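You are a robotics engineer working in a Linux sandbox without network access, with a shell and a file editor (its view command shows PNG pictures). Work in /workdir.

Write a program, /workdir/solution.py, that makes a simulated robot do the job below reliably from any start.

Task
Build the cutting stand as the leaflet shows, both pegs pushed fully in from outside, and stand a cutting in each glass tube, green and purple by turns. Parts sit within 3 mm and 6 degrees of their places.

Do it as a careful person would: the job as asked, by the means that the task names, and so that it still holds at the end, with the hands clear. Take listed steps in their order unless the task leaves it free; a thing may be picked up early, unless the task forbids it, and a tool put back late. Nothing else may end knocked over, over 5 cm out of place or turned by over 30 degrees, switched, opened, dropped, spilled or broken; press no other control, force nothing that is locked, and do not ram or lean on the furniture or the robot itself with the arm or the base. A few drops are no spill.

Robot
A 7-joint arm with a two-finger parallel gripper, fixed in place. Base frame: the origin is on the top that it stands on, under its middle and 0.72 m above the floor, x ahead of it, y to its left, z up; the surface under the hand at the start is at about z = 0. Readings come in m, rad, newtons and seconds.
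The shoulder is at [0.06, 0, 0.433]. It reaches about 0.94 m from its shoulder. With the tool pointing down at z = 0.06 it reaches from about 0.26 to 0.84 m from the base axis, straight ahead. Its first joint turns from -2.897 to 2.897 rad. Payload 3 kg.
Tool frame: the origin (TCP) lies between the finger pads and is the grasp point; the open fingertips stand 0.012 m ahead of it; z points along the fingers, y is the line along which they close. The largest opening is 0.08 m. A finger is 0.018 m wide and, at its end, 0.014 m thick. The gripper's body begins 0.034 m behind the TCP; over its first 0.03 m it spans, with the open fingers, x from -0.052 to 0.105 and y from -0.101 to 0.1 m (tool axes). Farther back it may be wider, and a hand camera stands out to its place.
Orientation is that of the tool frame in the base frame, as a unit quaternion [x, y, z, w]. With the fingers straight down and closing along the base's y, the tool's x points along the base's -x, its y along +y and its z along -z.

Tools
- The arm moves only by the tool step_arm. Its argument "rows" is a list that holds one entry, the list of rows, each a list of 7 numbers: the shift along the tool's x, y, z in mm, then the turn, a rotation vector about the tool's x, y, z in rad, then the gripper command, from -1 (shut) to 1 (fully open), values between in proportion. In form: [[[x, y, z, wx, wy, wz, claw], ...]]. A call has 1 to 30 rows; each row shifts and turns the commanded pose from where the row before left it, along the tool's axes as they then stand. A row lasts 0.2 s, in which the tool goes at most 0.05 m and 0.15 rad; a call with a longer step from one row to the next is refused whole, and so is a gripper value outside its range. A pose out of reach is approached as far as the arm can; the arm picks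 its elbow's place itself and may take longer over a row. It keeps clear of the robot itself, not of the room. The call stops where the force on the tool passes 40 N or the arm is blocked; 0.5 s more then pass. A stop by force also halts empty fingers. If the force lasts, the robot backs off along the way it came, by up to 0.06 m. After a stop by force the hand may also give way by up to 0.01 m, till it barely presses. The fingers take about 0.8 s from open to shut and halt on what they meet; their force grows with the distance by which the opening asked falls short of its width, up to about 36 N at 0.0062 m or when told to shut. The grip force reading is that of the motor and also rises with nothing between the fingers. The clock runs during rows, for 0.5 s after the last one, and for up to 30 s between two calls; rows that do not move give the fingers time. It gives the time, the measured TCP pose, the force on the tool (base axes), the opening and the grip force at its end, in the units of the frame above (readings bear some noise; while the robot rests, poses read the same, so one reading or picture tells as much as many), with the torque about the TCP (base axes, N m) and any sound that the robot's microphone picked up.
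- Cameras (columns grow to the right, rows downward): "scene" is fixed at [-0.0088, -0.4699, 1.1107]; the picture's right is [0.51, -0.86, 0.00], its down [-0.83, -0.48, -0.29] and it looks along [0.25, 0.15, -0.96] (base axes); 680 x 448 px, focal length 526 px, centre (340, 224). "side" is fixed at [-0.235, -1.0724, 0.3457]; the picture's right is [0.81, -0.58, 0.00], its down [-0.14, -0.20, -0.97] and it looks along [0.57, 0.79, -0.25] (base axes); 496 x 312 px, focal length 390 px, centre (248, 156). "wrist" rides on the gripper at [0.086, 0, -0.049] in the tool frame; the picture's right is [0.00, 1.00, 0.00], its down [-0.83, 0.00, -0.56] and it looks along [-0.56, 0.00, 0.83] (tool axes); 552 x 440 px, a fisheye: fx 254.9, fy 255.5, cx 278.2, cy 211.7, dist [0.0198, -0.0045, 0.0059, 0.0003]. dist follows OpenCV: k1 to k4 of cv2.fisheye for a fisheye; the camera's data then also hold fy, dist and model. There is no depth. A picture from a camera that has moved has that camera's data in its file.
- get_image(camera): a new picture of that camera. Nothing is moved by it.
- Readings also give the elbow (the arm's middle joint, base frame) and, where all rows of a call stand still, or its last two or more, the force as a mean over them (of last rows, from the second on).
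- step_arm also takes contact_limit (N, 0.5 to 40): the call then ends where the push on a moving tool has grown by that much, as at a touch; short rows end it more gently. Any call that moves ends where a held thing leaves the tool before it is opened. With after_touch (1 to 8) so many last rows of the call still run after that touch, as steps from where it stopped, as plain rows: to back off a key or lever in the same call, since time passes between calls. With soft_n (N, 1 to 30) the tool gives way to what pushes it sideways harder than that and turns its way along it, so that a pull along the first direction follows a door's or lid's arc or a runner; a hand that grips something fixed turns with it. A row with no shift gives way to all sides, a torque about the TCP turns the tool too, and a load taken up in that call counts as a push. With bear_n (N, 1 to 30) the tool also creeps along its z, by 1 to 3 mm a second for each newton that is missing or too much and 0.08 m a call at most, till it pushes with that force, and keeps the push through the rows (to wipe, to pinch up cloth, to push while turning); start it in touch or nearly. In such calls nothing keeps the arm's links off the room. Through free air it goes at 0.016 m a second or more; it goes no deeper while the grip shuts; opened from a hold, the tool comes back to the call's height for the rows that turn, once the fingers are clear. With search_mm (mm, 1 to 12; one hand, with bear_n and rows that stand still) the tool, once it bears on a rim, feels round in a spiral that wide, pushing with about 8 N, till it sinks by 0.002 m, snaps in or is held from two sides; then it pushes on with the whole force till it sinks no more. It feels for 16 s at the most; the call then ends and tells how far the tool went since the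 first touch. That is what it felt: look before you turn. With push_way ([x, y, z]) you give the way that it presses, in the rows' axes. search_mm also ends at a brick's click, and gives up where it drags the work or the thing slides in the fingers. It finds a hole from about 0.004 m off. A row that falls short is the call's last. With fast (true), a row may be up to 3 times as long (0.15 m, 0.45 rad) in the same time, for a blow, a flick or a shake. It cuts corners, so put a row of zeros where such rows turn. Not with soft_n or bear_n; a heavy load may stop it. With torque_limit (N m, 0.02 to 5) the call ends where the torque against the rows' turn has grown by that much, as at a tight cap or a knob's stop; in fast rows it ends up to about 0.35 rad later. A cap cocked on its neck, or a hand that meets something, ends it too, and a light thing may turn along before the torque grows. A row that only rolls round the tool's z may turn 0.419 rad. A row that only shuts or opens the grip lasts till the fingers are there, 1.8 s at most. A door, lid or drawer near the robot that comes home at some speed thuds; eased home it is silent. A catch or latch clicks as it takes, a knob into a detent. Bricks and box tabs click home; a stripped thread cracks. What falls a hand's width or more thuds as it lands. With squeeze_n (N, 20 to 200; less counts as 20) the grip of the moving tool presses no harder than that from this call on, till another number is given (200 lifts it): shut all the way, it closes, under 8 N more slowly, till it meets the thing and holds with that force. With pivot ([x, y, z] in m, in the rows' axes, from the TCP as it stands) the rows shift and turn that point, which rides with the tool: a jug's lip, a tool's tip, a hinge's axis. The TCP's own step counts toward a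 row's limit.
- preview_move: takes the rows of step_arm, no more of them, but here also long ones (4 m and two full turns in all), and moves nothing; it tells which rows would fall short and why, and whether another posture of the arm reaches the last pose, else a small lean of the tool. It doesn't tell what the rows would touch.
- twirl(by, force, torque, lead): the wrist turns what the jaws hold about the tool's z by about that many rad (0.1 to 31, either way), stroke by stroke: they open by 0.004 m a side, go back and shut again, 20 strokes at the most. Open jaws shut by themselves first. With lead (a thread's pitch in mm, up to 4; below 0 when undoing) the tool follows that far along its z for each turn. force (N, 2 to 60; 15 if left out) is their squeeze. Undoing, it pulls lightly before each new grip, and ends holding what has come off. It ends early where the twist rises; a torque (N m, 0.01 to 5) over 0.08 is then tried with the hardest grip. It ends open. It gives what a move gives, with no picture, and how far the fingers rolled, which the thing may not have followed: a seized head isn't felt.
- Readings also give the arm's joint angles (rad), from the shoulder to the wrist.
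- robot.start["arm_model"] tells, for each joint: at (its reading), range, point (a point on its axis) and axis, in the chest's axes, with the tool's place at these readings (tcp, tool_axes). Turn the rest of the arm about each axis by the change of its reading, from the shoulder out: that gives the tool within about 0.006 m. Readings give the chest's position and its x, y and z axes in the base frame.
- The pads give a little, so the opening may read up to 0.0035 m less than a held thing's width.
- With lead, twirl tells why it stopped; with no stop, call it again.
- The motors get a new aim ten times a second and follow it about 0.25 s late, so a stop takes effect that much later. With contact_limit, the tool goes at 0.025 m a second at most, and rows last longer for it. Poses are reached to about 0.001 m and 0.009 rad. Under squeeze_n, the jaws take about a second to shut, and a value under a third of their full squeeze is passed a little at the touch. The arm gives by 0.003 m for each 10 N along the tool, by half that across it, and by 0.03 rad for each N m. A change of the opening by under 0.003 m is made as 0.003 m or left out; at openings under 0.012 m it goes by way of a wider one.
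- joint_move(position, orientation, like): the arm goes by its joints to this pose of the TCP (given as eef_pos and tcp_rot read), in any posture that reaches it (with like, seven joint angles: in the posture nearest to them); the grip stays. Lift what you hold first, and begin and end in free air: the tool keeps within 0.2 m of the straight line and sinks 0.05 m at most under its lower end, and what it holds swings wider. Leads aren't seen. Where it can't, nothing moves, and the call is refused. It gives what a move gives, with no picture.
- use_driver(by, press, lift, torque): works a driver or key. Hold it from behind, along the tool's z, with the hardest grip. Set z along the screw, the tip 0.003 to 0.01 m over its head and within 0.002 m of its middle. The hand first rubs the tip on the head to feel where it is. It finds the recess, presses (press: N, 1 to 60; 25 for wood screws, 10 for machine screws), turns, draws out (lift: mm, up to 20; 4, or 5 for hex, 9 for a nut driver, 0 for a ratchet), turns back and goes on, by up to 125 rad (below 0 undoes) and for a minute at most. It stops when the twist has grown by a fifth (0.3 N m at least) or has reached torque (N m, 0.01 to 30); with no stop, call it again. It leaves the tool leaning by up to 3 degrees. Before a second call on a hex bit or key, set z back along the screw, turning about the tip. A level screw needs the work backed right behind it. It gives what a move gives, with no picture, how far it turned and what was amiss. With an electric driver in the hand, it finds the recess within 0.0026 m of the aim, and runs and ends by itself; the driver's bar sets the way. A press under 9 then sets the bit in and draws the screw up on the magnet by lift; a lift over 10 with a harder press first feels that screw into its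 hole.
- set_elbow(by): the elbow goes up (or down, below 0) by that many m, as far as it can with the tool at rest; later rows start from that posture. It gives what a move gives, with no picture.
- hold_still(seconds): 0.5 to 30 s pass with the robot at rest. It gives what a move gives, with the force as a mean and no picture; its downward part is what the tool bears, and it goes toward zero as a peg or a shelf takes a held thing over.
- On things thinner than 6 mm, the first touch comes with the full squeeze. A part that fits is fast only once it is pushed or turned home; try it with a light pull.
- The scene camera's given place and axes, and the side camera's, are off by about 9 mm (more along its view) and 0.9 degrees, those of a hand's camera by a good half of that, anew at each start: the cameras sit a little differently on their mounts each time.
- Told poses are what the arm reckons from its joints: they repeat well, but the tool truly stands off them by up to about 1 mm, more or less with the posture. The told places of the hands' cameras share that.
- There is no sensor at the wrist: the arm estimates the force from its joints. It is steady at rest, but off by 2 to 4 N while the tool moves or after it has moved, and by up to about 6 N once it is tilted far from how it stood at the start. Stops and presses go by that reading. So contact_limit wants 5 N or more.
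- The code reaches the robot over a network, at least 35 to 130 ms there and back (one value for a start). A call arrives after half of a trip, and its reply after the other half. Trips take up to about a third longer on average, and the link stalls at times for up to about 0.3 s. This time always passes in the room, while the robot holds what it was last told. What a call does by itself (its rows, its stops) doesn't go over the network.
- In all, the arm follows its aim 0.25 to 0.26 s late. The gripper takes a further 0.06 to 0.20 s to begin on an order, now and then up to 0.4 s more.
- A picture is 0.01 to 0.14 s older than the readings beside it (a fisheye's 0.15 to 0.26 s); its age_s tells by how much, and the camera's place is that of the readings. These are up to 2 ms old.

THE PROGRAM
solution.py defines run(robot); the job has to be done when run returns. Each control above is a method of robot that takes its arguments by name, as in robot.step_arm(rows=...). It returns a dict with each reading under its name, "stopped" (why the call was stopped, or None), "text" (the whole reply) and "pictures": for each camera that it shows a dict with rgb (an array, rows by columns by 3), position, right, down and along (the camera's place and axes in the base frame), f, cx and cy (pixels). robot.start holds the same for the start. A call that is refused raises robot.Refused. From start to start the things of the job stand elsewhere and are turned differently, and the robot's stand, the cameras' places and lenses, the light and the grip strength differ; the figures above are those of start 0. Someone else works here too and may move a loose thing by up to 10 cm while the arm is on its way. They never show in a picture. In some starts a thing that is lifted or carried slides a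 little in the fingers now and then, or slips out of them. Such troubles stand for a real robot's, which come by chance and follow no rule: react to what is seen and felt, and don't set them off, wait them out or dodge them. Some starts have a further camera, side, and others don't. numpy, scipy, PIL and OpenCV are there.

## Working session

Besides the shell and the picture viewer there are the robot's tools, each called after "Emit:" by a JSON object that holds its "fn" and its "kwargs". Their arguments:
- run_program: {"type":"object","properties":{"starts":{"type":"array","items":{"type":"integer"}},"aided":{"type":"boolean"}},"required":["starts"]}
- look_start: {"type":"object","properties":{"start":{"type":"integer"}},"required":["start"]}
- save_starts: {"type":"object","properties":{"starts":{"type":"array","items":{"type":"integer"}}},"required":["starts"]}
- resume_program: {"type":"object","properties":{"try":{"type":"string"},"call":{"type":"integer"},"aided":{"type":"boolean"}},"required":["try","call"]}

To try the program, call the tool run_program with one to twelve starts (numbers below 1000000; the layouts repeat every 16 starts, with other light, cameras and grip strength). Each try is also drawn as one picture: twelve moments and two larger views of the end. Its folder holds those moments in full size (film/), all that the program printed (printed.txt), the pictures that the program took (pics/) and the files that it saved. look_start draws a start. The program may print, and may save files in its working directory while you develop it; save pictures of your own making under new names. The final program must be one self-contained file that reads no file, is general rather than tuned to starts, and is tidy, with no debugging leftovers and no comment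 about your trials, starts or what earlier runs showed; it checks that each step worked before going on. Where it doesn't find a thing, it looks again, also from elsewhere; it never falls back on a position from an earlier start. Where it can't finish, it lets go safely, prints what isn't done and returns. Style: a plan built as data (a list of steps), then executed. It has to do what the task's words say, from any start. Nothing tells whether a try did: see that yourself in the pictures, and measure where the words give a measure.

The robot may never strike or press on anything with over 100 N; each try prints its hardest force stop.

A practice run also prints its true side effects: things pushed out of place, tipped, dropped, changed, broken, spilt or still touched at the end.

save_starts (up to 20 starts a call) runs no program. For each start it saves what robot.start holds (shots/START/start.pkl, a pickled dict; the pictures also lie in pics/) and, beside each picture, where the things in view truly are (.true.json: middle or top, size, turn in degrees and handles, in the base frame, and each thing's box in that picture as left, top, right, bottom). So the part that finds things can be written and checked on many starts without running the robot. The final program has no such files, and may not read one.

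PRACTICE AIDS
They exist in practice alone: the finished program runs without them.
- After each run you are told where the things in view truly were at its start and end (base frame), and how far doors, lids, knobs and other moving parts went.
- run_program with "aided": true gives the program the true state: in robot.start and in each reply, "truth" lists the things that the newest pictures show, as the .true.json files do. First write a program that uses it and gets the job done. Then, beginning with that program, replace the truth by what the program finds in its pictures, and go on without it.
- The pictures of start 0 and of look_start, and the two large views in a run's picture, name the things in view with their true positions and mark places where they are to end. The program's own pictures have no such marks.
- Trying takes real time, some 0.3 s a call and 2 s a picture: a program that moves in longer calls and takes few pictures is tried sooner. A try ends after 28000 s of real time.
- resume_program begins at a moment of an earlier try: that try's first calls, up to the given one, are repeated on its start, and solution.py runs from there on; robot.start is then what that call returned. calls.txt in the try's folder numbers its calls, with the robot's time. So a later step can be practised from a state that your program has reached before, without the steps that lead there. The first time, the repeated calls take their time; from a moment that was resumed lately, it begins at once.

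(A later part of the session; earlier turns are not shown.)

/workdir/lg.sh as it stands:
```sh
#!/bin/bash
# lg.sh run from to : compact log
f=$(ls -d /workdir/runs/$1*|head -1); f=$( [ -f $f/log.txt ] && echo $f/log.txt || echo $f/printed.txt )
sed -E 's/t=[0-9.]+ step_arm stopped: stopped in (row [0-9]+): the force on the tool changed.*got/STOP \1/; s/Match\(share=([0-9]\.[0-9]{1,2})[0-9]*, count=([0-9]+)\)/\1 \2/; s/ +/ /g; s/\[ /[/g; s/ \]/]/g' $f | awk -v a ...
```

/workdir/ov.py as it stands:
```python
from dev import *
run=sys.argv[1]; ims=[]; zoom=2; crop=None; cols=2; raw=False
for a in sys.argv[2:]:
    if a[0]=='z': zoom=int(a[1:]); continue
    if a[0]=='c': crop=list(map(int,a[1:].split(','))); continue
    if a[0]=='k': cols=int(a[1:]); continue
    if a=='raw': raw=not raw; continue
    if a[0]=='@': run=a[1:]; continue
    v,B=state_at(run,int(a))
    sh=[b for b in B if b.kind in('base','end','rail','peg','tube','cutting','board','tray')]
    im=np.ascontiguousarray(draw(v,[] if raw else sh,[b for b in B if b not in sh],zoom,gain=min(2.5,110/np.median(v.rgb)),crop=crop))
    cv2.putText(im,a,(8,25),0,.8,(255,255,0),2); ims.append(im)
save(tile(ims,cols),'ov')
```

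View /workdir/v/a.png

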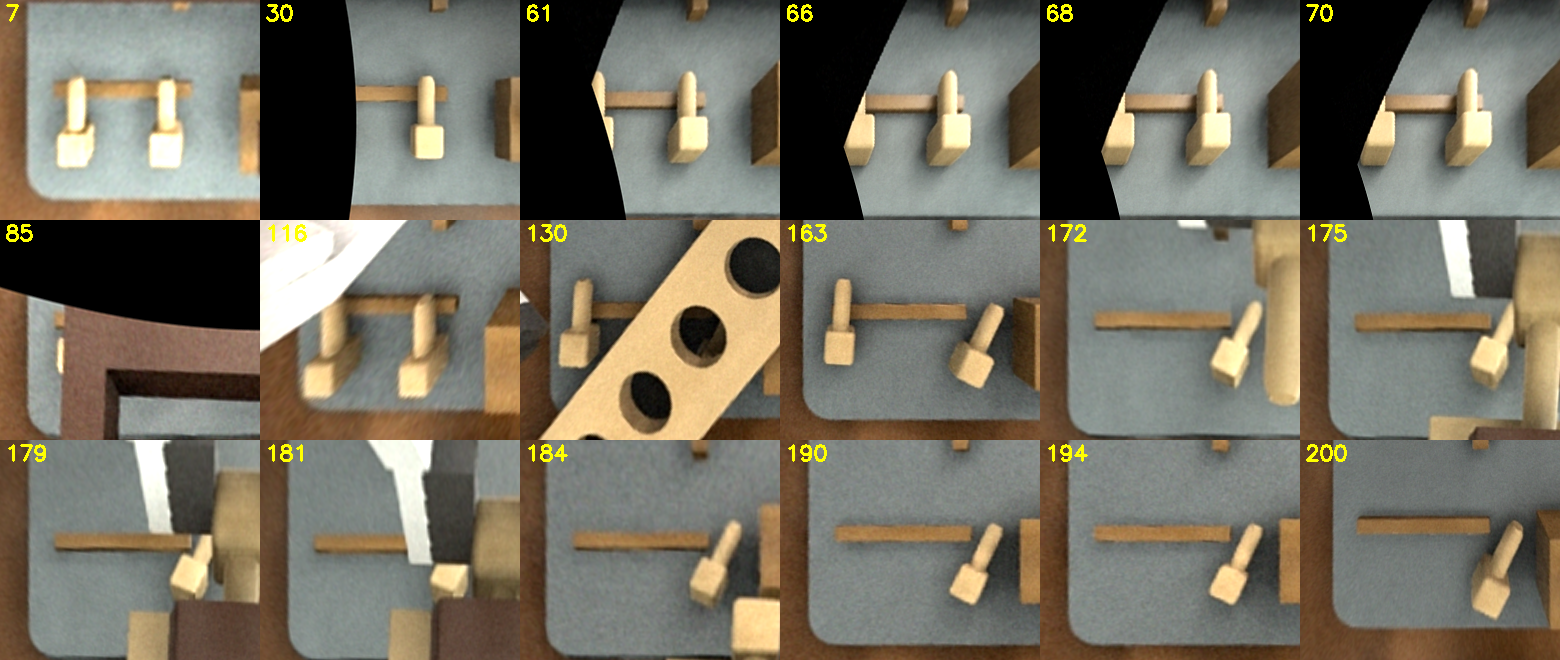

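```bash
cd /workdir && ./lg.sh 013_start5 116 127 | grep -v candidate | cut -c1-160;  ./lg.sh 013_start4 | grep -E 'step|^[a-z]|take|sight|peg out|search' | cut -c1-100 | head -80
```

```text
[116] recognise top rail 0.98 191 [-0.44 -0.03 -0.03 -0.12 0.13 -0.01]
[118] width 0.0556 squeeze 42.2 off [0.19 0.66 0.19 0.13 0.21 0.19]
 [121] t=208.3 joint_move stopped: the held thing left the tool; the commanded pose is now the measured one F=[0.8, 1.0, -1.2]
top rail on the ends: the arm was stopped on its way: the held thing left the tool; the commanded pose is now the measured one
[121] === step top rail on the ends t 208.3 cpu 48
top rail on the ends: the top rail slipped out of the fingers
[121] === step top rail on the ends t 208.3 cpu 48
[127] search top rail True [211.32 -361.63 22.36 -14. -4.2 142.87]
[127] take top rail True 3.1 [40. 0. 9.97 180. -10. 0.]
[0] === step survey of the table t 0 cpu 1
[26] === step end in the base t 53.4 cpu 36
[26] take end True 0.7 [0. 0. 86. 180. 30. 90.]
[68] sight end 0.85 65 [-0.11 -0.01 -0.02 0.02 -0.02 0.23]
[68] === step end in the base t 116.6 cpu 41
[68] take end True 1.3 [0. 0. 86. 180. 45. 90.]
[111] sight end 0.91 56 [0.01 -0.03 0.12 0.09 -0.21 -0.06]
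[111] === step lower rail on the ends t 167.9 cpu 46
[111] take lower rail True 2.6 [24. 0. 6.64 180. -30. 0.]
[151] sight lower rail 0.79 170 [0.05 0.32 0.16 -0. 0.01 -0.02]
[151] === step top rail on the ends t 226.5 cpu 53
[151] take top rail True 1.9 [8. 0. 6.64 180. -30. 0.]
[186] sight top rail 0.98 152 [0.01 0.07 -0.02 -0.03 -0. 0.01]
[186] === step peg in its end t 276.1 cpu 59
[186] take peg True 3.0 [-17. 0. 8.85 180. 15. 0.]
[211] sight peg 0.61 11 [-3.46 -0.26 -0.18 0.33 -1.97 1.13]
[211] === step peg pressed fully in t 314.9 cpu 62
[212] sight peg 0.53 11 [1.45 0.05 -0.07 -0.19 -0.35 0.18]
[215] sight peg 0.82 25 [-13.76 -0.04 -0.23 0.25 2.2 -0.03]
[215] peg out 13.755786372132677
[224] sight peg 0.71 14 [-0.11 -0.13 0.01 1.22 -0.03 0.46]
[224] peg out 0.11465522851376864
[224] === step peg in its end t 337.5 cpu 64
[224] take peg True 4.2 [-17. 0. 8.85 180. 15. 0.]
[249] sight peg 0.82 10 [0.13 0.04 -0.03 0.11 -0.84 0.49]
[249] === step peg pressed fully in t 380.6 cpu 67
[250] sight peg 0.79 9 [-3.15 -0.07 -0.09 1.04 -3.75 0.59]
[254] sight peg 0.80 33 [-16.65 -0.08 0.15 0.21 1.32 0.55]
[254] peg out 16.646943895341632
[263] sight peg 0.77 32 [-14.89 0.48 -0.93 4.73 -5.19 1.06]
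[263] peg out 14.888557167443777
[270] sight peg 0.0 0 [0. 0. 0. 0. 0. 0.]
[273] sight peg 0.93 23 [-14.34 0.21 -0.09 -3.05 -4.75 -0.28]
[273] peg out 14.34265691476816
[280] sight peg 0.56 27 [-0.88 -0.01 0.02 -0.31 -0.37 -0.15]
[280] peg out 0.8804159856252713
[280] === step tube 1 in the stand t 431.8 cpu 73
[280] take tube True 0.0 [0. 0. 102. 180. 0. -30.]
[474] sight tube 0.69 20 [-0.51 -0.24 -1.27 -0.17 -0.05 -0.]
[474] === step tube 2 in the stand t 617.1 cpu 103
[474] take tube True 0.0 [0. 0. 102. -180. 0. -135.]
[502] sight tube 0.62 21 [0.01 -0.06 0.01 0.09 0.06 0.]
[502] === step tube 3 in the stand t 660.0 cpu 108
[502] take tube True 0.0 [0. 0. 102. 180. 0. -90.]
[562] sight tube 0.67 20 [0.08 -0.2 -0.1 0.24 0.06 0.]
[562] === step tube 4 in the stand t 729.4 cpu 119
[562] take tube True 0.5 [0. 0. 102. 180. 0. 180.]
tube 4 in the stand: no free way for the arm
[574] === step tube 5 in the stand t 757.9 cpu 120
[767] sight tube 0.61 18 [-0.12 0.3 -0.06 -0.32 -0.14 0.]
[767] === step tube 4 in the stand t 930.1 cpu 158
[767] take tube True 1.5 [0. 0. 102. -180. 30. -165.]
tube 4 in the stand: no free way for the arm
[780] === step tube 4 in the stand t 960.7 cpu 160
tube 4 in the stand: no free way for the arm
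[783] === step tube 4 in the stand t 966.9 cpu 160
tube 4 in the stand: no free way for the arm
[784] === step tube 4 in the stand t 967.9 cpu 160
tube 4 in the stand: no free way for the arm
real 1664 cpu 161
```

```bash
cd /workdir && ./lg.sh 013_start4 195 280 | grep -v -E '^.[0-9]+. (===|take)' | cut -c1-100 | head -75; python ov.py 013_start4 c100,60,460,380 z2 k4 243 245 247 250 raw 243 245 247 250
```

```text
[199] held 0.86 26 [0.38 0.12 0.08 0.01 -0. 0.05]
[199] stand 0.78 62 False [334.12 338.72 21.64 0.02 0.05 99.69] lean -0.0
[202] held 0.99 3 [2. 0. 0.25 0.02 2.49 -0.01]
[202] stand 0.65 76 False [333.69 338.54 21.88 0.03 0.12 99.55] lean -0.0
[202] before 23.999999999999943 [0. 0.] [-1.87 0.96]
[204] held 0.23 2 [2. -0. 0.25 0.02 2.49 -0.01]
[204] stand 0.71 87 True [334.1 338.28 22.3 -0.13 -0.08 99.61] lean -2.3
[204] inside [4.7 0.06] [-0.3 2. 3.5]
[206] held 0.23 2 [2.03 -0.01 0.28 0.02 2.48 -0.02]
[206] stand 0.7 86 False [333.83 338.94 22.09 0.04 0.01 99.7] lean 0.0
[206] before 15 [0. 0.] [-0.92 0.13]
[208] held 0.66 9 [6.38 0.28 -0.97 -0.01 0.5 -0.12]
[208] stand 0.68 80 True [333.48 339.67 22.37 0.04 -0.06 99.69] lean -4.0
[208] inside [1.47 1.74] [1.8 3.1 2.1]
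[211] stand 0.85 104 False [333.76 339.22 21.67 -0.01 0.1 99.73] lean -0.0
[211] sight peg 0.61 11 [-3.46 -0.26 -0.18 0.33 -1.97 1.13]
[212] stand 0.88 104 False [333.79 339.23 21.69 -0.03 0.08 99.74] lean 0.0
[212] sight peg 0.53 11 [1.45 0.05 -0.07 -0.19 -0.35 0.18]
[215] stand 0.87 299 False [334.4 338.66 22.39 -0.13 0.08 99.81] lean -0.0
[215] sight peg 0.82 25 [-13.76 -0.04 -0.23 0.25 2.2 -0.03]
[215] peg out 13.755786372132677
[220] stand 0.85 143 False [333.94 338.62 22.3 0. 0.08 99.7] lean 0.0
[224] stand 0.86 120 False [334.14 338.58 22.02 -0.01 0.01 99.7] lean -0.0
[224] sight peg 0.71 14 [-0.11 -0.13 0.01 1.22 -0.03 0.46]
[224] peg out 0.11465522851376864
[228] recognise peg 0.96 32 [1.74 -0.21 0.32 0.07 0.13 -0.41]
[230] width 0.0131 squeeze 41.3 off [-0.21 0.24 0.37 0.05 0.19 0.14]
[237] held 0.78 26 [0.29 0.21 -0.2 0.03 -0.17 0.07]
[237] stand 0.87 57 False [335.21 338.71 21.88 0.01 -0.01 99.62] lean 0.0
[240] held 0.97 3 [0.28 0. -0.24 0. -0.17 -0.]
[240] stand 0.78 72 False [335.31 338.51 22.25 0.01 0.05 99.57] lean 0.0
[240] before 24.00000000000003 [0. 0.] [-0.34 0.51]
[242] held 0.21 2 [0.24 -0.01 -0.35 -0. -0.2 -0.]
[242] stand 0.72 94 True [334.94 338.9 22.64 0.44 0. 99.53] lean 2.9
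[242] inside [4.98 0.27] [1.1 1. 0.6]
[244] held 0.44 2 [6.33 0.09 -0.29 0.01 2.27 0.04]
[244] stand 0.74 96 False [335.39 338.58 22.17 0.11 0.06 99.43] lean 0.0
[244] before 15 [0. 0.] [-7.08 0.26]
[246] held 0.59 12 [12.36 0.43 -0.16 -0.05 4.24 -0.14]
[246] stand 0.7 83 True [335.61 336.76 22.68 0.22 0.03 99.54] lean 4.0
[246] inside [-1.77 1.41] [2.2 -1. 0.7]
[249] stand 0.85 99 False [335.52 336.82 22.04 0. -0.02 99.59] lean 0.0
[249] sight peg 0.82 10 [0.13 0.04 -0.03 0.11 -0.84 0.49]
[250] stand 0.81 97 False [335.54 336.75 22.07 0.01 0. 99.61] lean -0.0
[250] sight peg 0.79 9 [-3.15 -0.07 -0.09 1.04 -3.75 0.59]
[254] stand 0.84 238 False [334.66 337.08 22.8 0.01 -0.02 99.71] lean -0.0
[254] sight peg 0.80 33 [-16.65 -0.08 0.15 0.21 1.32 0.55]
[254] peg out 16.646943895341632
[259] stand 0.88 427 False [335.08 337.93 21.93 -0. -0.13 99.79] lean -0.0
[263] stand 0.81 402 True [332.69 352.49 22.17 0.01 -0.03 99.7] lean -0.0
[263] sight peg 0.77 32 [-14.89 0.48 -0.93 4.73 -5.19 1.06]
[263] peg out 14.888557167443777
[266] stand 0.84 136 False [332.21 351.78 22.29 -0.02 0.06 99.61] lean -0.0
[270] stand 0.83 103 True [329.15 368.01 21.62 0.28 0.11 99.74] lean -0.0
[270] sight peg 0.0 0 [0. 0. 0. 0. 0. 0.]
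[273] stand 0.82 314 False [330.97 367.96 22.22 -0.38 -0.02 99.58] lean -0.0
[273] sight peg 0.93 23 [-14.34 0.21 -0.09 -3.05 -4.75 -0.28]
[273] peg out 14.34265691476816
[276] stand 0.82 423 False [329.68 368.17 21.97 0.09 -0.07 99.68] lean 0.0
 [277] STOP row 7 F=[0.5, -0.5, 1.8]
[280] stand 0.81 429 False [329.21 369.46 22.21 0.13 -0.01 99.61] lean 0.0
[280] sight peg 0.56 27 [-0.88 -0.01 0.02 -0.31 -0.37 -0.15]
[280] peg out 0.8804159856252713
```

View /workdir/v/ov.png

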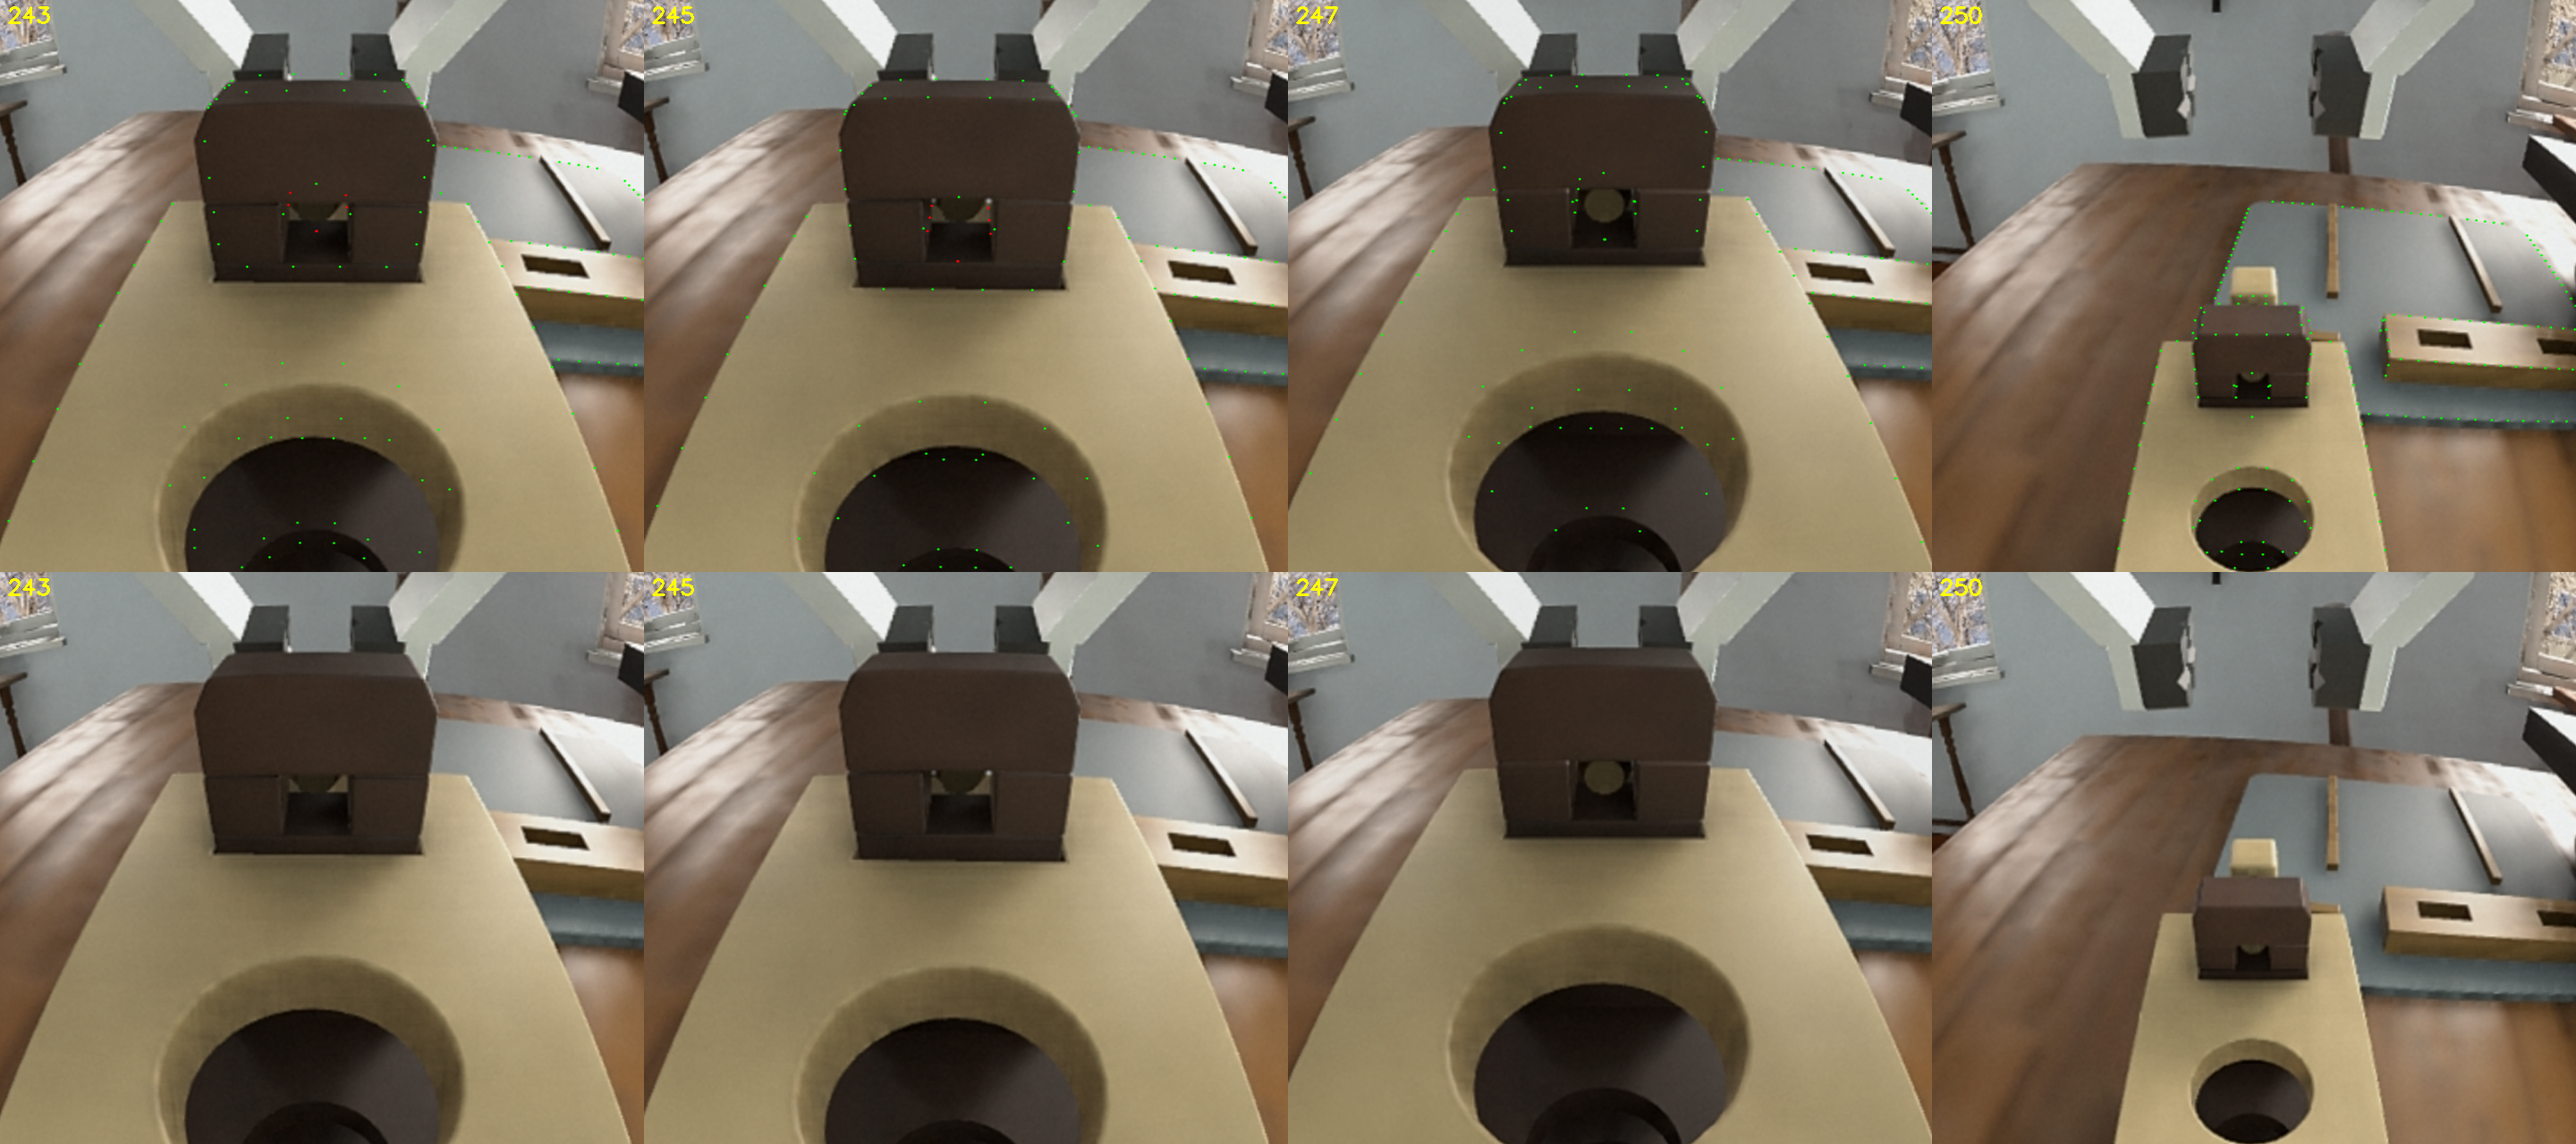

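```bash
cd /workdir && wc -l src/* && cat build.sh && cat src/00_head* src/10_shapes*
```

```text
    98 src/00_head.py
   281 src/10_shapes.py
   301 src/20_vision.py
   140 src/25_plants.py
   257 src/30_reach.py
    88 src/40_arm.py
   108 src/50_grips.py
   151 src/55_plan.py
   278 src/70_bench.py
   222 src/75_work.py
   190 src/80_job.py
    60 src/90_run.py
  2174 total
#!/bin/bash
cd /workdir
if [ "$1" = final ]; then cat src/*.py | grep -v '# dev$' > solution.py; else cat src/*.py devtail.py > solution.py; fi
[ -n "$2" ] && cat $2 >> solution.py
python -c "import ast;ast.parse(open('solution.py').read())" && wc -l solution.py
"""Builds the cutting stand, fills it with glass tubes and stands a cutting in each tube."""
import collections
import copy
import functools
import itertools

import cv2
import numpy as np
from scipy.optimize import least_squares
from scipy.spatial.transform import Rotation

MM = 1e-3
DEG = np.pi / 180
EX, EY, EZ = np.eye(3)


class Trouble(Exception):
    """A step didn't work out; it may be tried again."""


# ---------------------------------------------------------------- poses (4 x 4, metres)

def unit(v):
    v = np.asarray(v, float)
    return v / np.maximum(np.linalg.norm(v, axis=-1, keepdims=True), 1e-12)


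def pose(position=(0, 0, 0), turn=(0, 0, 0)):
    """The pose with this position and this rotation vector; both may be stacks."""
    position, turn = np.broadcast_arrays(np.asarray(position, float), np.asarray(turn, float))
    T = np.zeros(position.shape[:-1] + (4, 4))
    T[..., :3, :3] = Rotation.from_rotvec(turn.reshape(-1, 3).copy()).as_matrix().reshape(turn.shape + (3,))
    T[..., :3, 3] = position
    T[..., 3, 3] = 1
    return T


def turned(yaw):
    return pose(turn=np.multiply.outer(yaw, EZ))


def spot(x, y, z, yaw=0.0):
    """A pose from mm and degrees."""
    return pose(np.array([x, y, z]) * MM, yaw * DEG * EZ)


def frame(position, z, x):
    """The pose whose z axis is z and whose x axis is as near to x as can be."""
    z = unit(z)
    x = unit(x - z * np.dot(x, z))
    T = np.eye(4)
    T[:3] = np.column_stack([x, np.cross(z, x), z, position])
    return T


def inv(T):
    return np.linalg.inv(T)


def moved(T, shift):
    """The pose T, shifted in the base's axes."""
    T = T.copy()
    T[..., :3, 3] += shift
    return T


def carry(T, points):
    return np.asarray(points) @ T[:3, :3].T + T[:3, 3]


def twist(T):
    """Shift and rotation vector of a pose, as six numbers."""
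    return np.concatenate([T[:3, 3], Rotation.from_matrix(T[:3, :3]).as_rotvec()])


def gap(A, B):
    """Distance and angle between two poses."""
    d = twist(inv(A) @ B)
    return np.linalg.norm(d[:3]), np.linalg.norm(d[3:])


def blend(A, B, share):
    d = twist(inv(A) @ B)
    return A @ pose(np.multiply.outer(share, d[:3]), np.multiply.outer(share, d[3:]))


def heading(angle):
    return np.array([np.cos(angle), np.sin(angle), 0.0])


def yaw_of(T):
    return np.arctan2(T[1, 0], T[0, 0])


def steps(reach, step):
    """Offsets from -reach to reach, the small ones first."""
    count = int(round(reach / step))
    return np.array(sorted(np.arange(-count, count + 1) * step, key=abs))


# ---------------------------------------------------------------- shapes of the things

class Shape:
    """Solid blocks, and the edges that show in a picture. Sizes are given in mm."""

    SAMPLES = np.linspace(-0.4, 0.4, 5)

    def __init__(self, piece=7.0, opaque=True):
        self.piece, self.opaque = piece, opaque
        self.points = np.zeros((0, 5, 3))
        self.outward = np.zeros((0, 3))
        self.blocks, self.bores, self.rods = [], [], []

    def _add(self, points, outward):
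        self.points = np.concatenate([self.points, points * MM])
        self.outward = np.concatenate([self.outward, np.broadcast_to(unit(outward), (len(points), 3))])

    def _shares(self, length, least=1):
        count = max(least, int(round(length / self.piece)))
        return (np.arange(count)[:, None] + 0.5 + self.SAMPLES) / count

    def line(self, a, b, outward):
        a, b = np.array(a, float), np.array(b, float)
        trim = unit(b - a) * min(1.0, 0.1 * np.linalg.norm(b - a))
        a, b = a + trim, b - trim
        self._add(a + self._shares(np.linalg.norm(b - a))[..., None] * (b - a), outward)
        return self

    def ring(self, centre, radius, radial, axial):
        """A circle round z; its edge faces outward by these shares of the radius and of z."""
        angle = 2 * np.pi * self._shares(2 * np.pi * radius, 8)
        spoke = np.stack([np.cos(angle), np.sin(angle), 0 * angle], -1)
        self._add(np.array(centre) + radius * spoke, radial * spoke[:, 2] + axial * EZ)
        return self

    def oblong(self, centre, half, axis, radial, axial):
        """A rectangle square to an axis."""
        axes = np.eye(3)
        for i, j in itertools.permutations([k for k in range(3) if k != axis]):
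            for side in (-1, 1):
                middle = np.array(centre) + side * half[i] * axes[i]
                self.line(middle - half[j] * axes[j], middle + half[j] * axes[j],
                          radial * side * axes[i] + axial * axes[axis])
        return self

    def solid(self, low, high):
        low, high = np.array(low) * MM, np.array(high) * MM
        self.blocks.append(np.concatenate([(low + high) / 2, (high - low) / 2]))
        return self

    def box(self, low, high, foot=True):
        """A block with its edges; foot tells whether the lower ones are among them."""
        low, high = np.array(low, float), np.array(high, float)
        centre, half = (low + high) / 2, (high - low) / 2
        for side in (1, -1) if foot else (1,):
            self.oblong(centre + side * half[2] * EZ, half, 2, 1, side)
        for sx, sy in itertools.product((-1, 1), repeat=2):
            corner = centre + half * [sx, sy, 0]
            self.line(corner - half[2] * EZ, corner + half[2] * EZ, [sx, sy, 0])
        return self.solid(low, high)

    def bore(self, centre, half, axis, is_round, sides=(-1, 1)):
        """A hole in the last block."""
        centre = np.array(centre, float)
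        for side in sides:
            mouth = centre + side * half[axis] * np.eye(3)[axis]
            if is_round:
                self.ring(mouth, half[0], -1, side)
            else:
                self.oblong(mouth, half, axis, -1, side)
        self.bores.append((len(self.blocks) - 1, centre * MM, np.array(half) * MM, is_round))
        return self

    def rod(self, a, b, radius):
        """A cylinder, of which the two outlines show."""
        a, b = np.array(a, float), np.array(b, float)
        spine = a + self._shares(np.linalg.norm(b - a))[..., None] * (b - a)
        self.rods.append((spine * MM, unit(b - a), radius * MM))
        return self

    def radius(self):
        return max(np.linalg.norm(np.abs(block[:3]) + block[3:]) for block in self.blocks)

    def edges(self, eye):
        """Pieces of edge, five points each, and their outward directions, for an eye at this place."""
        points, outward = [self.points], [self.outward]
        for spine, axis, radius in self.rods:
            away = eye - spine[0, 0]
            away = away - axis * (away @ axis)
            share = min(radius / np.linalg.norm(away), 0.99)
            for side in (-1, 1):
                normal = share * unit(away) + side * np.sqrt(1 - share ** 2) * np.cross(axis, unit(away))
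                points.append(spine + radius * normal)
                outward.append(np.tile(normal, (len(spine), 1)))
        return np.concatenate(points), np.concatenate(outward)

    def hides(self, eye, points):
        """Which points lie behind the blocks for an eye at this place."""
        hidden = np.zeros(len(points), bool)
        ray = points - eye
        ray[np.abs(ray) < 1e-9] = 1e-9
        for index, block in enumerate(self.blocks):
            a, b = (block[:3] - block[3:] - eye) / ray, (block[:3] + block[3:] - eye) / ray
            near, far = np.minimum(a, b).max(1).clip(0), np.maximum(a, b).min(1).clip(None, 1)
            hit = near < far
            if not hit.any():
                continue
            passage = eye + np.stack([near, far])[..., None] * ray
            for owner, centre, half, is_round in self.bores:
                if owner == index:
                    off = np.abs(passage - centre) / (half + 1e-5)
                    inside = off.max(-1) < 1
                    if is_round:
                        inside &= np.hypot(off[..., 0], off[..., 1]) < 1
                    hit &= ~inside.all(0)
            hidden |= hit
        return hidden


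HOLES = np.arange(-2, 3) * 40.0     # mm along the stand
RACK_HOLES = np.arange(-2, 3) * 50.0
END_AT = 118.0
BASE_TOP, CUP_DEPTH = 22.0, 3.0
TENON, LOW_SEAT, TOP_SEAT, END_TOP, PEG_HEIGHT = 18.0, 24.0, 66.0, 101.0, 84.3
RAIL_THICK = 10.0
TUBE_LENGTH, TUBE_RADIUS = 115.0, 12.4
STEM_LENGTH, STEM_RADIUS, LEAF_AT = 157.0, 2.5, 130.0
SHEET = 8.0                         # the tray and the board are this thick


def base_shape():
    """Origin in the middle of the top, x along it."""
    s = Shape().box([-138, -42, -BASE_TOP], [138, 42, 0], foot=False)
    for x in (-END_AT, END_AT):
        s.bore([x, 0, -10], [6.3, 15.5, 10], 2, False, sides=(1,))
    for x in HOLES:
        s.bore([x, 0, -CUP_DEPTH / 2], [13.5, 13.5, CUP_DEPTH / 2], 2, True, sides=(1,))
    return s


def rail_shape(slot):
    """Origin in the middle of the rail, x along it."""
    half = RAIL_THICK / 2
    s = Shape().box([-138, -28, -half], [138, 28, half])
    for x in (-END_AT, END_AT):
        s.bore([x, 0, 0], [6.3, slot / 2, half], 2, False)
    for x in HOLES:
        s.bore([x, 0, 0], [13, 13, half], 2, True)
    return s


def end_shape():
    """Origin between the shoulders that rest on the base, x through the thickness, z up."""
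    s, half = Shape(5.0), 5.9
    profile = [(0, -TENON), (15, -TENON), (15, 0), (26, 0), (26, LOW_SEAT), (20, LOW_SEAT), (20, TOP_SEAT),
               (14, TOP_SEAT), (14, END_TOP - 2.5), (11.6, END_TOP), (0, END_TOP)]
    for side in (-1, 1):
        corners = np.array([(0, side * y, z) for y, z in profile])
        normals = side * np.cross(unit(np.diff(corners, axis=0)), EX)
        for a, b, normal in zip(corners, corners[1:], normals):
            for face in (-1, 1):
                s.line(a + half * face * EX, b + half * face * EX, normal + face * EX)
        for corner, before, after in zip(corners[1:], normals, normals[1:]):
            s.line(corner - half * EX, corner + half * EX, before + after)
    for width, low, high in ((15, -TENON, 0), (26, 0, LOW_SEAT), (20, LOW_SEAT, TOP_SEAT),
                             (11.6, END_TOP - 2.5, END_TOP), (14, TOP_SEAT, END_TOP - 2.5)):
        s.solid([-half, -width, low], [half, width, high])
    return s.bore([0, 0, PEG_HEIGHT], [half, 4.5, 4.4], 0, False)


def peg_shape():
    """Origin where the shaft leaves the head, x along the shaft."""
    s = Shape(4.0).box([-15.7, -6.6, -6.6], [-0.3, 6.6, 6.6]).rod([1, 0, 0], [20, 0, 0], 4)
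    s.line([24, -2, 0], [24, 2, 0], EX).line([24, 0, -2], [24, 0, 2], EX)
    return s.solid([0, -2.8, -2.8], [23.5, 2.8, 2.8])


def tube_shape():
    """Origin in the middle of the bottom, z up."""
    s = Shape(opaque=False).rod([0, 0, 3], [0, 0, TUBE_LENGTH - 3], TUBE_RADIUS)
    s.ring([0, 0, TUBE_LENGTH], TUBE_RADIUS + 0.2, 1, 1).ring([0, 0, 0], TUBE_RADIUS, 1, -1)
    return s.solid([-TUBE_RADIUS, -TUBE_RADIUS, 0], [TUBE_RADIUS, TUBE_RADIUS, TUBE_LENGTH])


def cutting_shape():
    """Origin at the cut end, z along the stem, y along the wide pair of leaves."""
    s = Shape(opaque=False).solid([-STEM_RADIUS, -STEM_RADIUS, 0], [STEM_RADIUS, STEM_RADIUS, LEAF_AT])
    s.solid([-10, -22, LEAF_AT], [10, 22, LEAF_AT + 12]).solid([-4, -34, LEAF_AT + 5], [4, 34, LEAF_AT + 12])
    return s.solid([-16, -10, LEAF_AT + 13], [16, 10, STEM_LENGTH])


def sheet_shape(half, low, high):
    """A flat sheet with rounded corners."""
    s = Shape(10.0).solid([-half, low, 0], [half, high, SHEET])
    for y, side in ((low, -1), (high, 1)):
        s.line([15 - half, y, SHEET], [half - 15, y, SHEET], [0, side, 1])
        s.line([side * half, low + 15, SHEET], [side * half, high - 15, SHEET], [side, 0, 1])
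    return s


def board_shape():
    """Origin on the table under the middle of the tubes' rack, x along it, y towards the cuttings' rack."""
    s = sheet_shape(130, -75, 205).box([-122, 100, SHEET], [122, 130, 58]).box([-122, -20, SHEET], [122, 20, 48])
    for x in RACK_HOLES:
        s.bore([x, 0, 28], [13.4, 13.4, 20], 2, True, sides=(1,))
    return s


def tray_shape():
    """Origin on the table under the lower rail's place, x along the rails, y away from the ends' holder."""
    s = sheet_shape(140, -134.5, 125.5).box([-30, -110, SHEET], [120, -70.5, 26])
    for x in (-62, 62):
        s.solid([x - 4, -35, SHEET], [x + 4, 122, 14.5])
    return s.solid([-127, -81, SHEET], [-55, -73, 10.5])


LEAFLET_LEAN = pose([0, 0, 0.003], -30 * DEG * EX)


def leaflet_shape():
    """Origin in the middle of the lower edge, z up the page, y behind it, where its prop and foot are."""
    s = Shape(14.0).solid([-210, 0, 0], [210, 170, 297]).oblong([0, 0, 148.5], [210, 0, 148.5], 1, 1, -1)
    s.oblong([101.5, 0, 46], [91, 0, 28], 1, 0, -1)
    for height in (96, 183, 269):
        s.line([-200, 0, height], [200, 0, height], -EY)
    return s


def counter_shape():
    """The kitchen counter with what stands on it, in the board's axes."""
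    return Shape(opaque=False).solid([-400, 470, 0], [900, 1200, 195]).solid([-400, 620, 0], [900, 1200, 450])


def mounting_shape():
    """The robot's plate with the pedestal and the pole, and the arm's foot, in the base frame."""
    s = Shape().solid([-198, -131, 68], [147, 217, 100]).solid([-110, -110, 0], [110, 110, 68])
    s.solid([-195, 138, 100], [-131, 202, 1200])
    return s.solid([-102, -96, 100], [90, 96, 190]).solid([-30, -62, 100], [130, 62, 250])


def table_shape():
    return Shape(opaque=False).solid([-2000, -2000, -200], [2000, 2000, 0])


@functools.lru_cache(None)
def hand_shape(opening, camera=True):
    """The fingers, the body with its box, the flange and the camera, in the tool's axes."""
    s, y = Shape(), opening / MM / 2
    for inner, outer, low, high in ((0, 14, -6, 12), (7, 22, -18, -4), (12, 27, -36, -16)):
        s.solid([-9.5, y + inner, low], [9.5, y + outer, high]).solid([-9.5, -y - outer, low], [9.5, -y - inner, high])
    s.solid([-23, -103, -60], [23, 103, -34]).solid([-32, -105, -125], [32, 105, -60])
    s.solid([-53, -18, -84], [-23, 18, -37]).solid([-75, -75, -152], [45, 45, -108])
    return s.solid([68, -17, -88], [110, 17, -38]).solid([28, -7, -102], [80, 7, -68]) if camera else s


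class Body:
    """A thing with its pose T: in the base frame, or in the axes of the body that it rides on."""

    def __init__(self, name, shape, T=None, parent=None, kind=None, colour=None):
        self.name, self.shape, self.kind, self.colour = name, shape, kind or name, colour
        self.T, self.parent = np.eye(4) if T is None else T, parent

    def chain(self):
        """The body itself and all that carry it."""
        return [self] + (self.parent.chain() if self.parent else [])

    def at(self, tool=None):
        """The pose in the base frame; tool, if given, stands for the pose of the hand."""
        if self.name == "hand" and tool is not None:
            return tool
        return self.parent.at(tool) @ self.T if self.parent else self.T

    def ride(self, parent):
        """Stays where it is, but goes with this body from now on."""
        T = self.at()
        self.parent, self.T = parent, inv(parent.at()) @ T if parent else T

    def put(self, T):
        self.T = inv(self.parent.at()) @ T if self.parent else T
```

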